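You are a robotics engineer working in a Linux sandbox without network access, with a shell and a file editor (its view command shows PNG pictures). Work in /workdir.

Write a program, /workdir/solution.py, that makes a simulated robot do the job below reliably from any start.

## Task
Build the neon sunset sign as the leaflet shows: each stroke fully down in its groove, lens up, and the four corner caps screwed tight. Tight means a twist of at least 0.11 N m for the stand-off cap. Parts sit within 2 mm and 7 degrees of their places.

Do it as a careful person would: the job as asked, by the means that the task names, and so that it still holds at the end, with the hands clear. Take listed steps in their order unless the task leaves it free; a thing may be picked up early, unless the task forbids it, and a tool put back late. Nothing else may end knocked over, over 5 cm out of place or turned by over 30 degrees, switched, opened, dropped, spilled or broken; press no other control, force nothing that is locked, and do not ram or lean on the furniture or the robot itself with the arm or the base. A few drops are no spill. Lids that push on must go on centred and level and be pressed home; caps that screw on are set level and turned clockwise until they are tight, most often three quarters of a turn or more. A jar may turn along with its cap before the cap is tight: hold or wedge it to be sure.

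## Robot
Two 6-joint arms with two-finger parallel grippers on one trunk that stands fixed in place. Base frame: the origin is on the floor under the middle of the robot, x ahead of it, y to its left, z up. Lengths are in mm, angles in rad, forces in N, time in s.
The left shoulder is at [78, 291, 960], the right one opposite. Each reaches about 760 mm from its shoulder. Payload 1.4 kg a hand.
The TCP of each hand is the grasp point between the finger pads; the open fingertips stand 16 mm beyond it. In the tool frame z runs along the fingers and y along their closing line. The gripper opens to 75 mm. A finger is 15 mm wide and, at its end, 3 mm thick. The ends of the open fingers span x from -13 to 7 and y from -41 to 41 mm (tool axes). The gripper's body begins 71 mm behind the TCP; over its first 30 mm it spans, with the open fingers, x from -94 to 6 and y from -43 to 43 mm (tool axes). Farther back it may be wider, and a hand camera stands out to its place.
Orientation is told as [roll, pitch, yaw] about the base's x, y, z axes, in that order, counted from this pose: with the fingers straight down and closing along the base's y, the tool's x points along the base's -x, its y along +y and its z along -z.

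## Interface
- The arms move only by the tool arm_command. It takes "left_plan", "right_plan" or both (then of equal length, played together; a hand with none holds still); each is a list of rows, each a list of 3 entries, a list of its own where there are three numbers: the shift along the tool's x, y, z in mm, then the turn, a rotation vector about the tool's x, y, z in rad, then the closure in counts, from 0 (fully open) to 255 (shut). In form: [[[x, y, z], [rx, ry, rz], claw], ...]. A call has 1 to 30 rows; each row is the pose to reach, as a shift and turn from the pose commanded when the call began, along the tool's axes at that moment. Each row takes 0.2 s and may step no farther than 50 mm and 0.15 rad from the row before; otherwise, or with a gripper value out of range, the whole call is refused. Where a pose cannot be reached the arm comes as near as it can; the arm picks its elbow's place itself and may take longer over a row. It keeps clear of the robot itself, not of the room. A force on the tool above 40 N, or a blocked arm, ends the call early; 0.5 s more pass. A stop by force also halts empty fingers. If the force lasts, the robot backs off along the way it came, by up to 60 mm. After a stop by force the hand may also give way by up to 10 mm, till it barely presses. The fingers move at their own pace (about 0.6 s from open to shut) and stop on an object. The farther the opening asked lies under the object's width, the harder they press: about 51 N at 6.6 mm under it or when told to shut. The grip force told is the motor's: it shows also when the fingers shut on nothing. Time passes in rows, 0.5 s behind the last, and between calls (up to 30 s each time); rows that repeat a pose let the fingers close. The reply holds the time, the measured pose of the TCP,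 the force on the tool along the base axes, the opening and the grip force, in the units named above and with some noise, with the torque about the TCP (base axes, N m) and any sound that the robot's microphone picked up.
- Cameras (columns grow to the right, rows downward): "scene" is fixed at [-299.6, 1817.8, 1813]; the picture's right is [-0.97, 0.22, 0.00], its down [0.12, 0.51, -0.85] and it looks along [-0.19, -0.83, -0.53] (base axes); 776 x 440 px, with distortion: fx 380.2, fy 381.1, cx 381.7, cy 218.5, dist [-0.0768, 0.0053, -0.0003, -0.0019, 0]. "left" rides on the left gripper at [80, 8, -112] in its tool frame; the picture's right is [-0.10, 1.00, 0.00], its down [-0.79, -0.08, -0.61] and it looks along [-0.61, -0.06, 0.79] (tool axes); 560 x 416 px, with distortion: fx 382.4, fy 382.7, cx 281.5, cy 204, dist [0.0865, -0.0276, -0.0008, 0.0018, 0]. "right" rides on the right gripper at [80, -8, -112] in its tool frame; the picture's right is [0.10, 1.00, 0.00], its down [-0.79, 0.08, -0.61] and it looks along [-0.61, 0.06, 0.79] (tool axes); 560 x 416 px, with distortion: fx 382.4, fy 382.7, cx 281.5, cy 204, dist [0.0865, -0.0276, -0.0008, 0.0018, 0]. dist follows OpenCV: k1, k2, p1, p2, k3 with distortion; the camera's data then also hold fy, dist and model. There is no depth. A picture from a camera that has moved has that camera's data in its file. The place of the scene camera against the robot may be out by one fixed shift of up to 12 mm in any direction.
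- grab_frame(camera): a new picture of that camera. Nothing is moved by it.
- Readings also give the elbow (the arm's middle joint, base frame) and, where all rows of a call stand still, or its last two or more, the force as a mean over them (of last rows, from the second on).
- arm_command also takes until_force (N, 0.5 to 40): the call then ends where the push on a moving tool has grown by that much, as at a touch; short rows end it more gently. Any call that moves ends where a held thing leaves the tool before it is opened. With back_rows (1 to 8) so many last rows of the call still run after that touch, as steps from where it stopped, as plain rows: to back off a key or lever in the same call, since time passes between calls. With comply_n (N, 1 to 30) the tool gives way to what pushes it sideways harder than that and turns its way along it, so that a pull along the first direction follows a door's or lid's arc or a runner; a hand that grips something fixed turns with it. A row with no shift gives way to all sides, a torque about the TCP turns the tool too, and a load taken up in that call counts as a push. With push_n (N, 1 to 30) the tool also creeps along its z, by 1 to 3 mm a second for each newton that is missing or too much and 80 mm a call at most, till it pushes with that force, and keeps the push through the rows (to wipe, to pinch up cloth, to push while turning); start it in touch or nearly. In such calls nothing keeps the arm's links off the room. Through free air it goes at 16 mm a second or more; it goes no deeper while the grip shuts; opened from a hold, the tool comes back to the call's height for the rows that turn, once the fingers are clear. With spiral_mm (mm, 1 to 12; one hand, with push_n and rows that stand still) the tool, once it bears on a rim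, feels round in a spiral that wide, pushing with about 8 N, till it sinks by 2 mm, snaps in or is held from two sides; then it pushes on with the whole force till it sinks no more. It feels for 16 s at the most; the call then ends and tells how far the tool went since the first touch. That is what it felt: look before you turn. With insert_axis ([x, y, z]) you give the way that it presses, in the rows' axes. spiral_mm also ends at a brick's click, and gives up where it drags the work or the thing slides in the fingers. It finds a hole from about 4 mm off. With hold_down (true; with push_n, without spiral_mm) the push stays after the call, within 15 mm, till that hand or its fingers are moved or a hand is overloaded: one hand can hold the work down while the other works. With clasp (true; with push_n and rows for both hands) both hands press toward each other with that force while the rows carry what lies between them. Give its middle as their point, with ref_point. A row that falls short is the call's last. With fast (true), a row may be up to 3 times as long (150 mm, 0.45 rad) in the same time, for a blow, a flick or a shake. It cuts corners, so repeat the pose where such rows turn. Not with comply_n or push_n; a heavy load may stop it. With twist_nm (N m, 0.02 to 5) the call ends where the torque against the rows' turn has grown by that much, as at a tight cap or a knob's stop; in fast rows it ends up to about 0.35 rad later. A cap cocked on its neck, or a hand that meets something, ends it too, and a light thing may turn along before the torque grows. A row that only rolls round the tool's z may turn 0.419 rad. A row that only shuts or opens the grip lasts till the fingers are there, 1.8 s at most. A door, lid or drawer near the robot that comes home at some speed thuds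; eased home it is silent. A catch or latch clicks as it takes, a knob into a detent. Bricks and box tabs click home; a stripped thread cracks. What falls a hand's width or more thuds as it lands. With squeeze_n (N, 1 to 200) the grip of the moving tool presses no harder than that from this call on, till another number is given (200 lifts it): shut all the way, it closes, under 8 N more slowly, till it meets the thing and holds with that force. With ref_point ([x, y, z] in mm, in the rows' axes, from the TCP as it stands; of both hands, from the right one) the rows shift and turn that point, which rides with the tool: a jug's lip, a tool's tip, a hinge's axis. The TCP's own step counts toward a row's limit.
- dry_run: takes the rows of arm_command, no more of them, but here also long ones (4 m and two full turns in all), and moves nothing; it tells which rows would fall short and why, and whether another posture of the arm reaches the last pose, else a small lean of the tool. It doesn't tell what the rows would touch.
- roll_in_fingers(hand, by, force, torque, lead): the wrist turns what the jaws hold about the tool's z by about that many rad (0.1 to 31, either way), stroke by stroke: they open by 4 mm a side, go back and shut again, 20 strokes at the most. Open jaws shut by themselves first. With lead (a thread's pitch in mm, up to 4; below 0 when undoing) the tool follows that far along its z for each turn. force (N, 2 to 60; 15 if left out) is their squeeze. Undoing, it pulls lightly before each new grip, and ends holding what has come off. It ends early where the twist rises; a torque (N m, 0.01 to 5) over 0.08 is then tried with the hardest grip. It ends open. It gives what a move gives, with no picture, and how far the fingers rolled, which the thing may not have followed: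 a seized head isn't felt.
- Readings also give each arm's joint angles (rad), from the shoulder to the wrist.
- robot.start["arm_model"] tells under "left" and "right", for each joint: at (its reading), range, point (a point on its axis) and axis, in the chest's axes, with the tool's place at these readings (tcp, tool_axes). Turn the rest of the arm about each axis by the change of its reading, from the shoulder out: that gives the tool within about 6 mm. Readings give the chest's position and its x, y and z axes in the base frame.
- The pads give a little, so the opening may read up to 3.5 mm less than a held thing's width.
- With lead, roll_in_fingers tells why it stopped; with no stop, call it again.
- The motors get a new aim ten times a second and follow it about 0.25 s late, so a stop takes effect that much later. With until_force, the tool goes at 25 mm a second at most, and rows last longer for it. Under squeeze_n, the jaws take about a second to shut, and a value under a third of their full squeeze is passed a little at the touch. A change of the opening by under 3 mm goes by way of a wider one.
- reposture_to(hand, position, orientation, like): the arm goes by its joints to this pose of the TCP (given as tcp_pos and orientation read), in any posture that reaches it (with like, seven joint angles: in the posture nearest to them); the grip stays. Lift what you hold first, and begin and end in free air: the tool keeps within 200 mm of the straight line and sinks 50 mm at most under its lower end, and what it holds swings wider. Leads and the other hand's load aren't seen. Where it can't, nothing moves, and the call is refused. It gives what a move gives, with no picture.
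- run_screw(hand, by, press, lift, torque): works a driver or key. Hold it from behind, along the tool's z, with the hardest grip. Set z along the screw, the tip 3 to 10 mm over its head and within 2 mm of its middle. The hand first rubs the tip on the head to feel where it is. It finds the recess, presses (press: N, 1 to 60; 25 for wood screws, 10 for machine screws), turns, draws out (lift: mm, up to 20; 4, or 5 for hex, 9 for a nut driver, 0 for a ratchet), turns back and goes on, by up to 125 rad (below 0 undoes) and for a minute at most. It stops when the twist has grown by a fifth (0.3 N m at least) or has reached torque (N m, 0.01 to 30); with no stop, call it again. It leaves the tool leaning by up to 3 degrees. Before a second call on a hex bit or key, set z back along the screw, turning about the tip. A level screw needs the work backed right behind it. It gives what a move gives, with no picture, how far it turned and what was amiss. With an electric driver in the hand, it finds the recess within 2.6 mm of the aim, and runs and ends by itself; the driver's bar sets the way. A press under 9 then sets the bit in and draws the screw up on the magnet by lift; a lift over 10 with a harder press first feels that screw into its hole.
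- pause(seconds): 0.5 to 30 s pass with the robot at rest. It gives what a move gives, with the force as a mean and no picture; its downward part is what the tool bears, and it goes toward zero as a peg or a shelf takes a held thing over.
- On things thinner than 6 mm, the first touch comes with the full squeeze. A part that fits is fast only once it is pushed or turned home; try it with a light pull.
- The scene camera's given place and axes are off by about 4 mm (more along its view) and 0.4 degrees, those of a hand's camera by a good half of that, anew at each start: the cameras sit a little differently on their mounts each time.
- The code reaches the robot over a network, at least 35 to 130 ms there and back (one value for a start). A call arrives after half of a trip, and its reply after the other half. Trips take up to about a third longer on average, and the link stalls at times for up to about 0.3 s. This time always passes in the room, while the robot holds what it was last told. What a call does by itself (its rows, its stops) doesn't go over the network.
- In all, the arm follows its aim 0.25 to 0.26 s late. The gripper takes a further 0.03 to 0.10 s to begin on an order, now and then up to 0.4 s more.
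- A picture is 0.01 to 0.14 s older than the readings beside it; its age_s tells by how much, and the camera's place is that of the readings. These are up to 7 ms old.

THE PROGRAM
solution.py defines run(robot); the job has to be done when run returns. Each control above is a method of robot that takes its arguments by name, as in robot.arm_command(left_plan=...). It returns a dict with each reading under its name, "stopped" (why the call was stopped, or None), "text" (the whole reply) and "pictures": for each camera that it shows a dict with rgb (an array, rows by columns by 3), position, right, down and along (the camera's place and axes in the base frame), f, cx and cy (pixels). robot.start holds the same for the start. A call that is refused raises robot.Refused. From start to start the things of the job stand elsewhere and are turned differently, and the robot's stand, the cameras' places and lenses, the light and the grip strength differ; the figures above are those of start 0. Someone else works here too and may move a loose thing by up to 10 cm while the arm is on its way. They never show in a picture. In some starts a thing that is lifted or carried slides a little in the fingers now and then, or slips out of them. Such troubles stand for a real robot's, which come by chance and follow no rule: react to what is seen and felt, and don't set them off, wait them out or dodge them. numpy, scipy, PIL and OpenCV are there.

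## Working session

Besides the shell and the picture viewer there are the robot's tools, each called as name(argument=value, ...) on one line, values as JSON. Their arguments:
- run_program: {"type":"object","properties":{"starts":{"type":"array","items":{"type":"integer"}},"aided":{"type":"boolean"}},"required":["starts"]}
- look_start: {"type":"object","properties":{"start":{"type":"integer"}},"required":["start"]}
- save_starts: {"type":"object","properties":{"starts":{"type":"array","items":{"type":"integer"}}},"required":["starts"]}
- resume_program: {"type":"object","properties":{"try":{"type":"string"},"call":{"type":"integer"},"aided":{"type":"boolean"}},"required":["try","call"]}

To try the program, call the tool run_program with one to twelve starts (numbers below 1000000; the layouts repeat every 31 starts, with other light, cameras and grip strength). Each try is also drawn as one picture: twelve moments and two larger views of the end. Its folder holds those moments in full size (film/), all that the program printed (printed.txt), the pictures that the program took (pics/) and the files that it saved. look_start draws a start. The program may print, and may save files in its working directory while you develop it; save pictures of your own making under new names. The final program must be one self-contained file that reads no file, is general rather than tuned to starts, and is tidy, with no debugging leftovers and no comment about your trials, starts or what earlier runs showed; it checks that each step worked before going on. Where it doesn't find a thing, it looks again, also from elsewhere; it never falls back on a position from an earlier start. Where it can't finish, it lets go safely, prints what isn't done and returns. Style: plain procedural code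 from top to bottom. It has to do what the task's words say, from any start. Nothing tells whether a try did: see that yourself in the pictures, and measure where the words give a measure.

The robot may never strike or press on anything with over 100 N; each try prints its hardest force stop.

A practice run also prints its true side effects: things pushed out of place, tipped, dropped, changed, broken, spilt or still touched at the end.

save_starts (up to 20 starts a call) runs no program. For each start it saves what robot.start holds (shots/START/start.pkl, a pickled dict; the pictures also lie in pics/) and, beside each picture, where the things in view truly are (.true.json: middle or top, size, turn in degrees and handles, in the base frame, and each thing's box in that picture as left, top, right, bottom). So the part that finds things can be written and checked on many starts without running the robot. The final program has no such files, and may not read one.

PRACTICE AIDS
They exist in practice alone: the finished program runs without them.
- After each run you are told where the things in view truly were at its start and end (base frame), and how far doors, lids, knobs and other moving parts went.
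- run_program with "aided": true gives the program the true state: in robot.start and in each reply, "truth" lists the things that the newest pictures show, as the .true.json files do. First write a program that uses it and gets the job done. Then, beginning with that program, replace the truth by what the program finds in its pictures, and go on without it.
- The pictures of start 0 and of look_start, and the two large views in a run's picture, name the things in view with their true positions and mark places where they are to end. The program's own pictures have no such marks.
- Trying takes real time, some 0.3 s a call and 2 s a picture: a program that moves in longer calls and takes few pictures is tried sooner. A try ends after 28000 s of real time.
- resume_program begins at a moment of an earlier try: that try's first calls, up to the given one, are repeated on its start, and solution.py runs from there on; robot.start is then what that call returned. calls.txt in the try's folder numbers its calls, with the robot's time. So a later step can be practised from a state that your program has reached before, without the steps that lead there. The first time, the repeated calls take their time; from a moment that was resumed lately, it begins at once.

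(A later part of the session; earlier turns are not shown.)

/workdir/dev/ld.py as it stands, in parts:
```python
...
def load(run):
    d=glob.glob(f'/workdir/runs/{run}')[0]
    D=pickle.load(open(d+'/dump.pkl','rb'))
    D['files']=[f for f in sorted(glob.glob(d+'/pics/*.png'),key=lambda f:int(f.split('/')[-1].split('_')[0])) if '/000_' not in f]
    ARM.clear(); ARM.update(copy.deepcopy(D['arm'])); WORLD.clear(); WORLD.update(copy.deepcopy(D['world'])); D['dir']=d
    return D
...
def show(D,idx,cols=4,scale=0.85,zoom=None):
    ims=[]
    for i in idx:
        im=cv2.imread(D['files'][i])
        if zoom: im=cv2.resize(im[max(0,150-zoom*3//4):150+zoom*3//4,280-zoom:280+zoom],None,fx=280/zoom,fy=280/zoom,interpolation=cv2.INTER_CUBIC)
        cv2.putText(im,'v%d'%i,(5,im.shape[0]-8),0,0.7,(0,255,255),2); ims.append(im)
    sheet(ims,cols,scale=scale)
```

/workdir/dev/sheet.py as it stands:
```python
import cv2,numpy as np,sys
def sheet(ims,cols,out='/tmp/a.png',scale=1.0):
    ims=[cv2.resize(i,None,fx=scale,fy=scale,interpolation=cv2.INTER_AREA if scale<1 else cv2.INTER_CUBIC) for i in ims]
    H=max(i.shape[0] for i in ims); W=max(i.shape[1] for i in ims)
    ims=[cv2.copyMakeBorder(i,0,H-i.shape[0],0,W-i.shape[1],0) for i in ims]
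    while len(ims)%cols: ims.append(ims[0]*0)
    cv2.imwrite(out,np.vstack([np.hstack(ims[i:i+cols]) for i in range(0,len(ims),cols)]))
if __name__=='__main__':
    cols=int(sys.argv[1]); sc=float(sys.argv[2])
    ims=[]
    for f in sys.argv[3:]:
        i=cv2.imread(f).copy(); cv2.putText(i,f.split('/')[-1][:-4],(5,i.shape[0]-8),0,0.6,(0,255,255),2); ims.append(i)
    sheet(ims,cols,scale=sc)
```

run_program(starts=[57,33,43,46], aided=true)

```text
start 57: the program ran to its end; ended at 121 s after 107 calls; force stops 0; side effects: none; picture: runs/026_start57/film.png
truly, at the start (base frame, mm): grooved backboard middle [529.0, 55.0, 760.0], turned -89.0 degrees; neon sun middle [773.0, 262.0, 748.0], turned -26.0 degrees; neon ray middle [591.0, 272.0, 748.0], turned 6.0 degrees; neon ray middle [323.0, -293.0, 748.0], turned 40.0 degrees; neon ray middle [685.0, 130.0, 748.0], turned 127.0 degrees; neon hull middle [666.0, -193.0, 748.0], turned -97.0 degrees; neon mainsail middle [680.0, 455.0, 748.0], turned 11.0 degrees; neon jib middle [591.0, -262.0, 748.0], turned 70.0 degrees; long neon wave middle [408.0, 425.0, 748.0], turned -100.0 degrees; long neon wave middle [351.0, -216.0, 748.0], turned 93.0 degrees; long neon wave middle [584.0, 479.0, 748.0], turned 81.0 degrees; short neon wave middle [563.0, -202.0, 748.0], turned 167.0 degrees; short neon wave middle [318.0, 355.0, 748.0], turned 105.0 degrees; neon gull middle [437.0, -215.0, 748.0], turned -7.0 degrees; neon gull middle [361.0, -59.0, 748.0], turned -81.0 degrees; stand-off cap middle [480.0, 370.0, 747.0], turned -76.0 degrees
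truly, at the end (base frame, mm): grooved backboard middle [529.0, 55.0, 760.0], turned -89.0 degrees; neon sun middle [773.0, 262.0, 748.0], turned -26.0 degrees; neon ray middle [591.0, 272.0, 748.0], turned 6.0 degrees; neon ray middle [685.0, 130.0, 748.0], turned 127.0 degrees; neon hull middle [666.0, -193.0, 748.0], turned -97.0 degrees; neon mainsail middle [680.0, 455.0, 748.0], turned 11.0 degrees; neon jib middle [591.0, -262.0, 748.0], turned 70.0 degrees; long neon wave middle [408.0, 425.0, 748.0], turned -100.0 degrees; long neon wave middle [584.0, 479.0, 748.0], turned 81.0 degrees; short neon wave middle [563.0, -202.0, 748.0], turned 167.0 degrees; short neon wave middle [318.0, 355.0, 748.0], turned 105.0 degrees; neon gull middle [437.0, -215.0, 748.0], turned -7.0 degrees; neon gull middle [361.0, -59.0, 748.0], turned -81.0 degrees; stand-off cap middle [480.0, 370.0, 747.0], turned -76.0 degrees; stand-off cap middle [409.0, -283.0, 747.0], turned -102.0 degrees; stand-off cap middle [311.0, 50.0, 747.0], turned -106.0 degrees
['stopped', 'text', 'taken', 'truth', 'pictures'] taken
left mid elbow 1.73 dt 1.07 0/2 -0/3 -0/3 -0/2
left far elbow 0.54 dt 1.04 -3/-6 -5/-18 -4/-17 -6/-21 -6/-21 -6/-21 -6/-21 -6/-21 -6/-21
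left step elbow 0.47 dt 1.05 3/6 -0/1 -0/0 -0/0 -0/0 -0/0 -0/-0 -0/-0 -0/-0
left step elbow 0.56 dt 1.05 -6/-15 -3/-9 -3/-9 -3/-9 -3/-9 -2/-8 -2/-8 -2/-8 -2/-8
left less far elbow 1.12 dt 1.05 2/4 -0/6 -2/4 -0/8 -0/8 0/8 0/8 0/8 0/8
left step elbow 1.14 dt 1.04 1/5 0/4 0/4 0/3 0/3 0/3
left step elbow 1.10 dt 1.04 -1/-7 -1/-7 -1/-7 -1/-7 -1/-7 -1/-7
right mid elbow 1.73 dt 1.07 1/2 0/1 0/1 0/1
right far elbow 0.54 dt 1.04 0/5 -1/-1 -1/-1 -1/-1 -1/-1 -1/-1 -1/-1 -1/-1 -1/-1
right step elbow 0.49 dt 1.05 0/4 0/4 0/4 0/4 0/4 0/4 0/4 0/4 0/4
right step elbow 0.52 dt 1.05 -0/-6 -0/-6 -0/-6 -0/-6 -0/-6 -0/-6 -0/-6 -0/-6 -0/-6
right less far elbow 1.10 dt 1.05 -0/-3 -1/-4 -1/-4 -1/-4 -1/-4 -1/-4 -1/-4 -1/-4 -1/-4
right step elbow 1.14 dt 1.04 1/5 0/4 0/4 0/4 0/4 0/4
right step elbow 1.11 dt 1.04 -2/-8 -2/-7 -2/-7 -2/-7 -2/-7 -2/-7

start 33: the program ran to its end; ended at 122 s after 107 calls; force stops 1, the hardest at 40 N; side effects: none; picture: runs/026_start33/film.png
truly, at the start (base frame, mm): grooved backboard middle [480.0, -7.0, 760.0], turned -92.0 degrees; neon sun middle [314.0, 185.0, 748.0], turned -86.0 degrees; neon ray middle [435.0, 376.0, 748.0], turned 179.0 degrees; neon ray middle [539.0, -297.0, 748.0], turned 102.0 degrees; neon ray middle [353.0, -337.0, 748.0], turned 99.0 degrees; neon ray middle [686.0, -319.0, 748.0], turned -156.0 degrees; neon hull middle [558.0, -360.0, 748.0], turned 4.0 degrees; neon mainsail middle [581.0, 398.0, 748.0], turned -48.0 degrees; neon jib middle [276.0, -67.0, 748.0], turned -13.0 degrees; long neon wave middle [606.0, 289.0, 748.0], turned -169.0 degrees; long neon wave middle [446.0, -320.0, 748.0], turned 166.0 degrees; long neon wave middle [335.0, 424.0, 748.0], turned -41.0 degrees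; short neon wave middle [361.0, -408.0, 748.0], turned 26.0 degrees; short neon wave middle [246.0, 405.0, 748.0], turned 94.0 degrees; neon gull middle [308.0, -278.0, 748.0], turned 22.0 degrees; neon gull middle [577.0, 216.0, 748.0], turned -58.0 degrees
truly, at the end (base frame, mm): grooved backboard middle [480.0, -7.0, 760.0], turned -92.0 degrees; neon sun middle [314.0, 185.0, 748.0], turned -86.0 degrees; neon ray middle [435.0, 376.0, 748.0], turned 179.0 degrees; neon ray middle [539.0, -297.0, 748.0], turned 102.0 degrees; neon ray middle [353.0, -337.0, 748.0], turned 99.0 degrees; neon ray middle [682.0, -308.0, 744.0], turned -155.0 degrees; neon hull middle [558.0, -360.0, 748.0], turned 4.0 degrees; neon mainsail middle [581.0, 398.0, 748.0], turned -48.0 degrees; neon jib middle [276.0, -67.0, 748.0], turned -13.0 degrees; long neon wave middle [606.0, 289.0, 748.0], turned -169.0 degrees; long neon wave middle [446.0, -320.0, 748.0], turned 166.0 degrees; long neon wave middle [335.0, 424.0, 748.0], turned -41.0 degrees; short neon wave middle [361.0, -408.0, 748.0], turned 26.0 degrees; short neon wave middle [246.0, 405.0, 748.0], turned 94.0 degrees; neon gull middle [308.0, -278.0, 748.0], turned 22.0 degrees; neon gull middle [577.0, 216.0, 748.0], turned -58.0 degrees
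['stopped', 'text', 'taken', 'truth', 'pictures'] taken
left mid elbow 1.75 dt 1.07 -3/-0 -3/-0 -3/-0 -3/-0
left far elbow 0.58 dt 1.05 2/5 -1/-2 -1/-2 -1/-2 -1/-2 -1/-1 -1/-1 -1/-1 -1/-1
left step elbow 0.51 dt 1.06 0/4 0/4 0/4 0/4 0/4 0/4 0/4 0/4 0/4
left step elbow 0.54 dt 1.06 -2/-9 -2/-9 -2/-9 -2/-9 -2/-9 -2/-8 -2/-8 -2/-8 -2/-8
left less far elbow 1.10 dt 1.05 -3/-8 -4/-13 -5/-13 -5/-13 -5/-13 -5/-13 -5/-13 -5/-13 -5/-13
left step elbow 1.15 dt 1.06 -1/5 -1/5 -1/5 -1/5 -1/5 -1/5
left step elbow 1.10 dt 1.06 -2/-7 -2/-7 -2/-7 -2/-6 -2/-6 -2/-6
right mid elbow 1.73 dt 1.07 1/2 1/2 1/2 1/2
right far elbow 0.61 dt 1.05 2/9 -1/10 -1/9 0/12 0/12 0/13 1/13 1/13 1/13
right step elbow 0.56 dt 1.05 0/0 -6/-16 -6/-16 -6/-16 -6/-16 -6/-16 -6/-15 -6/-15 -6/-15
right step elbow 0.56 dt 1.05 1/11 1/8 1/8 1/7 1/7 1/7 1/7 1/7 1/7
right less far elbow 1.09 dt 1.05 1/3 -6/-20 -1/-10 -3/-14 -3/-13 -3/-13 -3/-13 -3/-13 -3/-13
right step elbow 1.13 dt 1.04 1/4 1/4 1/4 1/4 1/4 1/4
right step elbow 1.10 dt 1.06 1/3 1/2 1/3 1/3 1/3 1/3

start 43: the program ran to its end; ended at 122 s after 107 calls; force stops 0; side effects: none; picture: runs/026_start43/film.png
truly, at the start (base frame, mm): grooved backboard middle [590.0, -66.0, 760.0], turned -92.0 degrees; neon sun middle [471.0, 408.0, 748.0], turned -9.0 degrees; neon ray middle [395.0, 261.0, 748.0], turned 15.0 degrees; neon ray middle [485.0, -440.0, 748.0], turned 142.0 degrees; neon hull middle [545.0, -308.0, 748.0], turned 126.0 degrees; neon mainsail middle [773.0, 195.0, 748.0], turned 35.0 degrees; neon jib middle [419.0, -289.0, 748.0], turned 81.0 degrees; long neon wave middle [392.0, 130.0, 748.0], turned 111.0 degrees; long neon wave middle [514.0, -396.0, 748.0], turned 0.0 degrees; long neon wave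 middle [486.0, 271.0, 748.0], turned -6.0 degrees; short neon wave middle [416.0, -473.0, 748.0], turned -177.0 degrees; short neon wave middle [661.0, 337.0, 748.0], turned 144.0 degrees; neon gull middle [443.0, -377.0, 748.0], turned -100.0 degrees; neon gull middle [486.0, 196.0, 748.0], turned 41.0 degrees; stand-off cap middle [382.0, -385.0, 747.0], turned 117.0 degrees; stand-off cap middle [617.0, -378.0, 747.0], turned -3.0 degrees
truly, at the end (base frame, mm): grooved backboard middle [590.0, -66.0, 760.0], turned -92.0 degrees; neon sun middle [471.0, 408.0, 748.0], turned -9.0 degrees; neon ray middle [395.0, 261.0, 748.0], turned 15.0 degrees; neon ray middle [485.0, -440.0, 748.0], turned 142.0 degrees; neon ray middle [616.0, -278.0, 748.0], turned -83.0 degrees; neon ray middle [758.0, -145.0, 748.0], turned -156.0 degrees; neon hull middle [545.0, -308.0, 748.0], turned 126.0 degrees; neon mainsail middle [773.0, 195.0, 748.0], turned 35.0 degrees; neon jib middle [419.0, -289.0, 748.0], turned 81.0 degrees; long neon wave middle [392.0, 130.0, 748.0], turned 111.0 degrees; long neon wave middle [514.0, -396.0, 748.0], turned 0.0 degrees; long neon wave middle [486.0, 271.0, 748.0], turned -6.0 degrees; short neon wave middle [416.0, -473.0, 748.0], turned -177.0 degrees; short neon wave middle [661.0, 337.0, 748.0], turned 144.0 degrees; neon gull middle [443.0, -377.0, 748.0], turned -100.0 degrees; neon gull middle [486.0, 196.0, 748.0], turned 41.0 degrees
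['stopped', 'text', 'taken', 'truth', 'pictures'] taken
left mid elbow 1.74 dt 1.07 -3/3 -3/2 -3/2 -3/2
left far elbow 0.59 dt 1.05 -3/3 -3/3 -3/3 -3/3 -3/3 -3/3 -3/3 -3/3 -3/3
left step elbow 0.48 dt 1.06 0/4 0/4 0/4 0/4 0/4 0/4 0/4 0/3 0/3
left step elbow 0.58 dt 1.06 0/-5 0/-5 0/-5 0/-5 0/-5 0/-5 -0/-5 -0/-5 -0/-5
left less far elbow 1.12 dt 1.05 -6/-14 -6/-15 -6/-15 -6/-15 -6/-15 -6/-14 -5/-11 -5/-11 -5/-11
left step elbow 1.13 dt 1.06 1/5 1/6 1/6 1/6 1/6 1/6
left step elbow 1.11 dt 1.06 -2/-8 -2/-8 -2/-8 -2/-8 -2/-8 -2/-7
right mid elbow 1.71 dt 1.03 -1/5 -1/5 -1/5 -1/5
right far elbow 0.54 dt 1.05 -9/-10 -5/-10 -6/-14 -6/-14 -6/-14 -6/-14 -6/-14 -6/-14 -6/-14
right step elbow 0.45 dt 1.05 -1/2 -2/-3 -2/-3 -2/-3 -2/-3 -2/-3 -2/-3 -2/-3 -2/-3
right step elbow 0.50 dt 1.05 0/-5 1/-4 1/-4 1/-4 1/-4 1/-4 1/-4 1/-4 1/-4
right less far elbow 1.11 dt 1.05 2/3 -1/6 2/11 2/11 2/11 2/11 2/11 2/11 2/11
right step elbow 1.13 dt 1.06 1/5 1/5 1/5 1/5 1/5 1/5
right step elbow 1.10 dt 1.04 -1/-7 -1/-7 -1/-7 -1/-7 -1/-7 -1/-7

start 46: the program ran to its end; ended at 121 s after 107 calls; force stops 0; side effects: none; picture: runs/026_start46/film.png
truly, at the start (base frame, mm): grooved backboard middle [530.0, -10.0, 760.0], turned -90.0 degrees; neon sun middle [399.0, 459.0, 748.0], turned -171.0 degrees; neon ray middle [612.0, 343.0, 748.0], turned -134.0 degrees; neon ray middle [566.0, 255.0, 748.0], turned -35.0 degrees; neon ray middle [435.0, -238.0, 748.0], turned 45.0 degrees; neon ray middle [432.0, -417.0, 748.0], turned 172.0 degrees; neon ray middle [718.0, -193.0, 748.0], turned 95.0 degrees; neon hull middle [528.0, -326.0, 748.0], turned 25.0 degrees; neon mainsail middle [709.0, 259.0, 748.0], turned -2.0 degrees; neon jib middle [609.0, -242.0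, 748.0], turned -59.0 degrees; long neon wave middle [399.0, 298.0, 748.0], turned 136.0 degrees; long neon wave middle [437.0, -336.0, 748.0], turned -72.0 degrees; long neon wave middle [491.0, 285.0, 748.0], turned -141.0 degrees; short neon wave middle [604.0, -424.0, 748.0], turned 8.0 degrees; short neon wave middle [478.0, 204.0, 748.0], turned -31.0 degrees; neon gull middle [627.0, -348.0, 748.0], turned -104.0 degrees
truly, at the end (base frame, mm): grooved backboard middle [530.0, -10.0, 760.0], turned -90.0 degrees; neon sun middle [399.0, 459.0, 748.0], turned -171.0 degrees; neon ray middle [612.0, 343.0, 748.0], turned -134.0 degrees; neon ray middle [566.0, 255.0, 748.0], turned -35.0 degrees; neon ray middle [435.0, -238.0, 748.0], turned 45.0 degrees; neon ray middle [432.0, -417.0, 748.0], turned 172.0 degrees; neon ray middle [718.0, -193.0, 748.0], turned 95.0 degrees; neon hull middle [528.0, -326.0, 748.0], turned 25.0 degrees; neon mainsail middle [709.0, 259.0, 748.0], turned -2.0 degrees; neon jib middle [609.0, -242.0, 748.0], turned -59.0 degrees; long neon wave middle [399.0, 298.0, 748.0], turned 136.0 degrees; long neon wave middle [437.0, -336.0, 748.0], turned -72.0 degrees; long neon wave middle [491.0, 285.0, 748.0], turned -141.0 degrees; short neon wave middle [604.0, -424.0, 748.0], turned 8.0 degrees; short neon wave middle [478.0, 204.0, 748.0], turned -31.0 degrees; neon gull middle [627.0, -348.0, 748.0], turned -104.0 degrees
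['stopped', 'text', 'taken', 'truth', 'pictures'] taken
left mid elbow 1.72 dt 1.03 0/4 -0/4 -0/4 -0/4
left far elbow 0.52 dt 1.06 -6/-8 -1/3 -1/2 -1/2 -1/2 -1/2 -1/2 -1/2 -1/2
left step elbow 0.46 dt 1.04 0/-0 -0/-2 -0/-2 -0/-2 -0/-2 -0/-2 -0/-2 -0/-2 -0/-2
left step elbow 0.52 dt 1.05 1/-6 1/-6 1/-6 1/-6 1/-6 1/-6 1/-6 1/-6 1/-6
left less far elbow 1.13 dt 1.05 2/3 -1/2 0/3 0/3 0/3 0/3 0/3 0/4 0/4
left step elbow 1.13 dt 1.04 1/5 1/4 1/4 1/4 1/4 1/4
left step elbow 1.11 dt 1.04 -2/-8 -2/-8 -2/-8 -2/-8 -2/-7 -2/-7
right mid elbow 1.74 dt 1.03 -1/0 -1/0 -1/0 -1/0
right far elbow 0.51 dt 1.04 0/3 1/5 1/5 1/5 1/5 1/5 1/5 1/5 1/5
right step elbow 0.44 dt 1.04 1/3 1/3 1/3 1/3 1/3 1/3 1/2 1/2 1/2
right step elbow 0.55 dt 1.06 -2/-6 -2/-6 -2/-6 -2/-6 -2/-6 -2/-6 -2/-6 -2/-6 -2/-6
right less far elbow 1.10 dt 1.04 3/3 -1/-4 -1/-4 -1/-4 -1/-4 -1/-4 -1/-4 -1/-4 -1/-4
right step elbow 1.14 dt 1.06 1/5 1/5 1/4 1/4 1/4 1/4
right step elbow 1.11 dt 1.04 -2/-7 -2/-8 -2/-8 -2/-8 -2/-8 -2/-8
```

```bash
cd /workdir/dev; awk '/GROOVE 5/,/SEARCH/' ../runs/025_start42/log.txt | grep -v "shown\|TEXT" | cut -c1-190; grep -n "AWAY\|DROPPED" ../runs/025_start42/log.txt | head -12; python - <<'E'
from ld import *
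D=load('025_start42')
for i in list(range(0,112)):
    r=[(t['centre'],t['yaw']) for t in D['views'][i]['truth'] or [] if 'ray' in t['name'] and t['centre'][2]<770]
    if i in (5,30,46,49,50,51,70,100,101,102,103,104,105,106,107,108,109,110): print(i,r)
show(D,[102,103,104,105,106,107,108,109,110],cols=3,scale=0.9)
E
```

```text
[605 c371 v102] GROOVE 5 ray
[605 c371 v102] PLAN ray ('right', 3.1, [684.0, -334.0, 740.0], 'tilt', 35, 'skew', 0, '')
[613 c374 v103]   refit ray [1.57, 2.76, 0.26] -0.39 50 1.0 0.32
[613 c374 v103]   settle [3.89, 3.98, -22.4] [-0.1, -0.37, -0.59]
[614 c375 v103]   settle [-3.86, 0.74, -5.52] [-0.22, 0.49, -0.32]
[616 c376 v103]   settle [4.18, -0.41, 8.1] [-0.08, -0.92, 0.04]
[616 c377 v104]   refit ray [1.2, 0.81, 0.22] 1.31 33 0.66 0.7
[616 c377 v104]   settle [5.38, 0.4, -6.67] [-0.08, -0.93, 1.35]
[617 c378 v104]   settle [-4.98, -0.34, -9.2] [0.13, 1.06, 0.78]
[619 c379 v104]   settle [2.53, -0.55, 3.77] [0.38, -0.16, 0.14]
[620 c380 v104]   settle [-2.69, 0.82, -5.61] [0.06, 0.62, 0.18]
[622 c381 v104]   settle [3.1, -0.81, 5.1] [0.09, -0.48, -0.32]
[623 c382 v104]   settle [-2.32, -0.36, -4.2] [-0.04, 0.28, -0.26]
[624 c383 v104]   settle [2.55, -1.01, 4.51] [0.02, -0.63, -0.2]
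[624 c383 v104] closed 18.9 0.0 level 740.48 miss [2.55, -1.01, 4.51]
[628 c386 v104] PLAN ray ('right', 4.2, [687.0, -331.0, 740.0], 'tilt', 41, 'skew', 0, [460.0, -344.0])
[631 c388 v105]   take_in ray [('ray', [661.0, -323.0, 740.0], 0.49)]
[631 c388 v105] PLAN ray ('right', 1.9, [661.0, -323.0, 740.0], 'tilt', 29, 'skew', 0, '')
[633 c390 v106]   refit ray [13.61, -3.42, 0.05] -0.15 25 0.5 0.92
[633 c390 v106] PLAN ray ('right', 2.8, [675.0, -327.0, 740.0], 'tilt', 35, 'skew', 0, '')
[634 c392 v107]   refit ray [11.35, -4.86, 0.26] -1.24 47 0.94 0.31
[634 c392 v107] PLAN ray ('right', 3.2, [686.0, -331.0, 740.0], 'tilt', 35, 'skew', 0, '')
[636 c394 v108]   refit ray [9.88, -2.01, 0.27] 0.07 41 0.82 0.58
[636 c394 v108]   settle [12.43, -4.76, -18.73] [-0.23, -0.72, -0.2]
[638 c395 v108]   settle [12.51, 0.04, 9.29] [0.14, -2.28, 0.34]
[640 c396 v108]   settle [24.13, 0.3, 23.28] [0.06, -4.86, 0.13]
[640 c397 v109]   take_in ray []
[640 c397 v109] SEARCH ray [695.73, -333.38, 740.57]
25:[119 c76 v34] AWAY ray [359.4, -38.64] [460.0, -368.0]
38:[142 c90 v38] AWAY ray [405.54, 163.71] [484.0, 280.0]
51:[163 c104 v42] AWAY jib [368.43, -205.94] [388.0, -344.0]
53:[170 c107 v43] AWAY cap [370.46, 61.25] [412.0, 328.0]
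66:[191 c121 v47] AWAY cap [428.02, 86.03] [436.0, 472.0]
76:[202 c129 v50] DROPPED cap [435.36, 472.72, 755.0] 0.0
79:[206 c133 v51] AWAY cap [308.77, 18.1] [532.0, -248.0]
95:[231 c150 v55] AWAY long wave [619.61, -231.37] [388.0, -344.0]
108:[254 c164 v59] AWAY gull [362.13, -134.55] [532.0, -368.0]
127:[278 c183 v63] AWAY jib [392.12, -184.97] [340.0, -224.0]
129:[281 c185 v64] AWAY jib [426.77, -153.24] [340.0, -224.0]
5 [([413.0, 164.0, 748.0], -174.0), ([367.0, -38.0, 748.0], -49.0), ([375.0, -281.0, 748.0], 12.0)]
30 [([693.0, -331.0, 748.0], -29.0)]
46 [([375.0, -281.0, 748.0], 12.0)]
49 [([375.0, -281.0, 748.0], 12.0)]
50 [([490.0, 279.0, 748.0], -100.0), ([375.0, -281.0, 748.0], 12.0)]
51 [([490.0, 279.0, 748.0], -100.0), ([375.0, -281.0, 748.0], 12.0)]
70 [([490.0, 279.0, 748.0], -100.0)]
100 [([359.0, 365.0, 748.0], 146.0)]
101 []
102 []
103 [([693.0, -331.0, 748.0], -29.0)]
104 [([693.0, -331.0, 748.0], -29.0)]
105 [([693.0, -331.0, 748.0], -29.0)]
106 [([693.0, -331.0, 748.0], -29.0)]
107 [([693.0, -331.0, 748.0], -29.0)]
108 [([693.0, -331.0, 748.0], -29.0)]
109 [([688.0, -339.0, 744.0], -35.0)]
110 []
```

View /tmp/a.png

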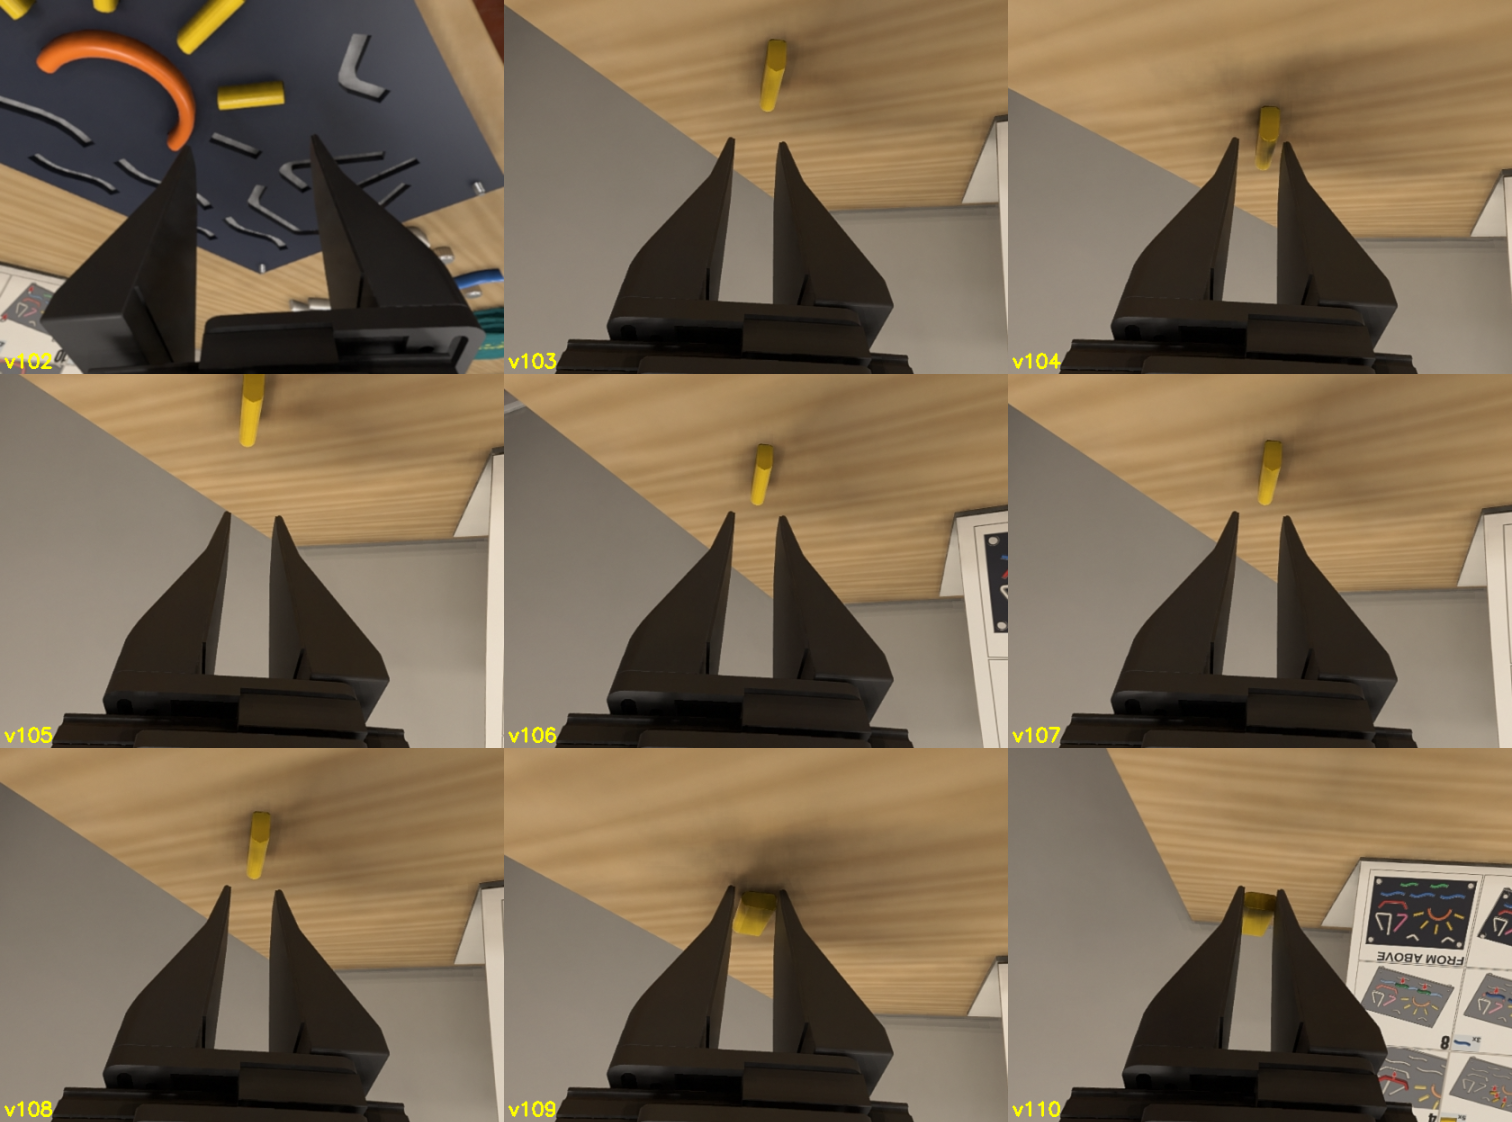

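```bash
cd /workdir/dev; awk '/STUD 0/,0' ../runs/025_start44/log.txt | grep -v "shown\|TEXT\|settle\|offset\|  board" | cut -c1-200 | head -70
```

```text
[1482 c810 v202] STUD 0
[1482 c810 v202] PLAN cap ('right', 3.2, [615.0, -51.0, 740.0], 'tilt', 29, 'skew', 0, '')
[1487 c814 v203]   refit cap [-1.2, 0.81, 0.83] -0.0 36 0.9 0.54
[1489 c816 v204]   refit cap [-0.59, -1.34, 0.53] -0.0 34 0.85 0.55
[1496 c822 v204] closed 20.7 50.0 level 741.36 miss [-0.41, -1.27, -3.63]
[1496 c823 v205]   grip ([-0.4, -0.1, -0.0], 0.65, 0.72) ([-0.7, -0.0, 0.1], 0.84, 0.41)
[1499 c824 v205] STOPPED stopped in row 7 (right hand): the held thing left the tool; the commanded pose is now the measured one
[1499 c824 v205] DROPPED cap [510.11, 27.23, 755.0] 0.1
[1502 c826 v205] SEARCH cap [510.11, 27.23, 755.0]
[1512 c831 v206]   take_in cap []
[1515 c833 v207]   take_in cap []
[1524 c836 v208]   take_in cap [('cap', [592.0, -62.0, 740.0], 0.29)]
[1532 c839 v209]   take_in cap []
[1540 c842 v210]   locate (451, 0.91, [403.1, -118.1, 770.8], -84.9, 0.3) [([402.0, -127.0], -87.0)]
[1547 c845 v211]   take_in cap [('cap', [587.0, -64.0, 740.0], 0.36)]
[1550 c847 v212]   take_in cap []
[1552 c849 v213]   take_in cap []
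[1555 c851 v214]   take_in cap []
[1558 c853 v215]   take_in cap []
[1561 c855 v216]   take_in cap []
[1563 c857 v217]   take_in cap []
[1567 c859 v218]   take_in cap []
[1569 c861 v219]   take_in cap []
[1573 c863 v220]   take_in cap []
[1578 c866 v221]   take_in cap []
[1581 c868 v222]   take_in cap [('cap', [591.0, -63.0, 740.0], 0.65)]
[1581 c868 v222] PLAN cap ('right', 2.9, [591.0, -63.0, 740.0], 'tilt', 29, 'skew', 0, '')
[1584 c870 v223]   refit cap [1.96, 4.12, -0.09] 0.0 23 0.57 0.81
[1586 c872 v224]   refit cap [2.62, 2.96, -0.14] -0.0 28 0.7 0.76
[1588 c874 v224] closed 21.5 49.7 level 739.76 miss [-0.86, 0.9, -0.22]
[1588 c875 v225]   grip ([-0.1, -0.0, -0.0], 0.21, 1.3) ([-1.1, 0.0, -0.0], 0.3, 1.14)
[1592 c877 v226]   grip ([-0.1, -0.0, -0.0], 0.12, 1.37) ([-1.1, -0.1, -0.0], 0.33, 1.18)
[1592 c877 v226]   stud 0 [0.64, -1.31, -0.0] 0.84
[1594 c878 v226]   C near [0.0, 0.0] [-0.52, -0.73, 11.98]
[1595 c879 v226]   C tap [-4.08, -7.05, 1.77]
[1597 c880 v226]   C final [-4.59, -8.13, -0.1]
[1597 c880 v226] NOT ON
[1600 c883 v227]   grip ([-0.1, -0.0, -0.0], 0.12, 1.35) ([-1.1, -0.1, -0.0], 0.27, 1.18)
[1600 c883 v227]   stud 0 [0.64, -1.31, -0.0] 0.84
[1602 c884 v227]   C near [0.0, 0.0] [-0.49, 0.23, 13.34]
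[1604 c885 v227]   C tap [-5.84, -6.19, 1.3]
[1605 c886 v227]   C final [-6.63, -6.85, -0.05]
[1605 c886 v227] NOT ON
[1610 c889 v228]   grip ([-0.1, -0.0, -0.0], 0.18, 1.32) ([-0.8, -0.0, 0.0], 0.3, 1.16)
[1612 c890 v228] DOWN cap [-1.35, -1.59, -0.33]
[1616 c893 v228] PLAN cap ('left', 1.7, [387.0, 110.0, 740.0], 'tilt', 0, 'skew', 0, '')
[1624 c896 v229]   refit cap [-0.4, -1.83, -0.01] 0.0 6 0.15 1.34
[1624 c896 v229]   take_in cap []
[1624 c896 v229] SEARCH cap [386.65, 110.41, 740.0]
[1627 c898 v230]   take_in cap [('cap', [379.0, 103.0, 740.0], 0.31), ('cap', [648.0, 152.0, 740.0], 0.38)]
[1630 c900 v231]   take_in cap [('cap', [382.0, 104.0, 740.0], 0.33)]
[1638 c903 v232]   take_in cap [('cap', [381.0, 106.0, 740.0], 0.39)]
[1647 c906 v233]   take_in cap [('gull', [367.0, 81.0, 740.0], 0.31), ('mainsail', [317.0, 28.0, 770.0], 0.28)]
[1655 c909 v234]   locate (454, 0.92, [403.0, -116.9, 771.1], -84.8, 0.4) [([402.0, -127.0], -87.0)]
[1662 c912 v235]   take_in cap [('cap', [379.0, 102.0, 740.0], 0.31)]
[1664 c914 v236]   take_in cap []
[1666 c916 v237]   take_in cap []
[1669 c918 v238]   take_in cap []
[1672 c920 v239]   take_in cap [('cap', [380.0, 99.0, 740.0], 0.39)]
[1675 c922 v240]   take_in cap []
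[1678 c924 v241]   take_in cap [('cap', [380.0, 102.0, 740.0], 0.38)]
[1681 c926 v242]   take_in cap []
[1684 c928 v243]   take_in cap []
[1688 c930 v244]   take_in cap []
[1694 c933 v245]   take_in cap [('cap', [379.0, 106.0, 740.0], 0.55)]
[1694 c933 v245] PLAN cap ('left', 1.7, [379.0, 106.0, 740.0], 'tilt', 0, 'skew', 0, '')
[1701 c936 v246]   refit cap [0.02, 1.44, -0.06] 0.0 8 0.2 1.23
[1701 c936 v246]   take_in cap [('cap', [381.0, 102.0, 740.0], 0.31)]
[1701 c936 v246] SEARCH cap [378.78, 105.94, 740.0]
[1703 c938 v247]   take_in cap [('cap', [379.0, 102.0, 740.0], 0.29), ('cap', [646.0, 153.0, 740.0], 0.35)]
```

```bash
cd /workdir/dev; python - <<'E'
from ld import *
D=load('025_start44')
for i in (203,205,208,222,223,224,225,229,230,245,246,253,254,260,len(D['views'])-1):
    print(i,[t for t in D['views'][i]['truth'] or [] if 'cap' in t['name'] and t['centre'][2]<772][:1])
show(D,[204,205,223,224,225,226,229,246,254],cols=3,scale=0.9,zoom=140)
E
```

```text
203 []
205 []
208 []
222 []
223 []
224 []
225 []
229 []
230 []
245 []
246 []
253 []
254 []
260 []
268 []
```

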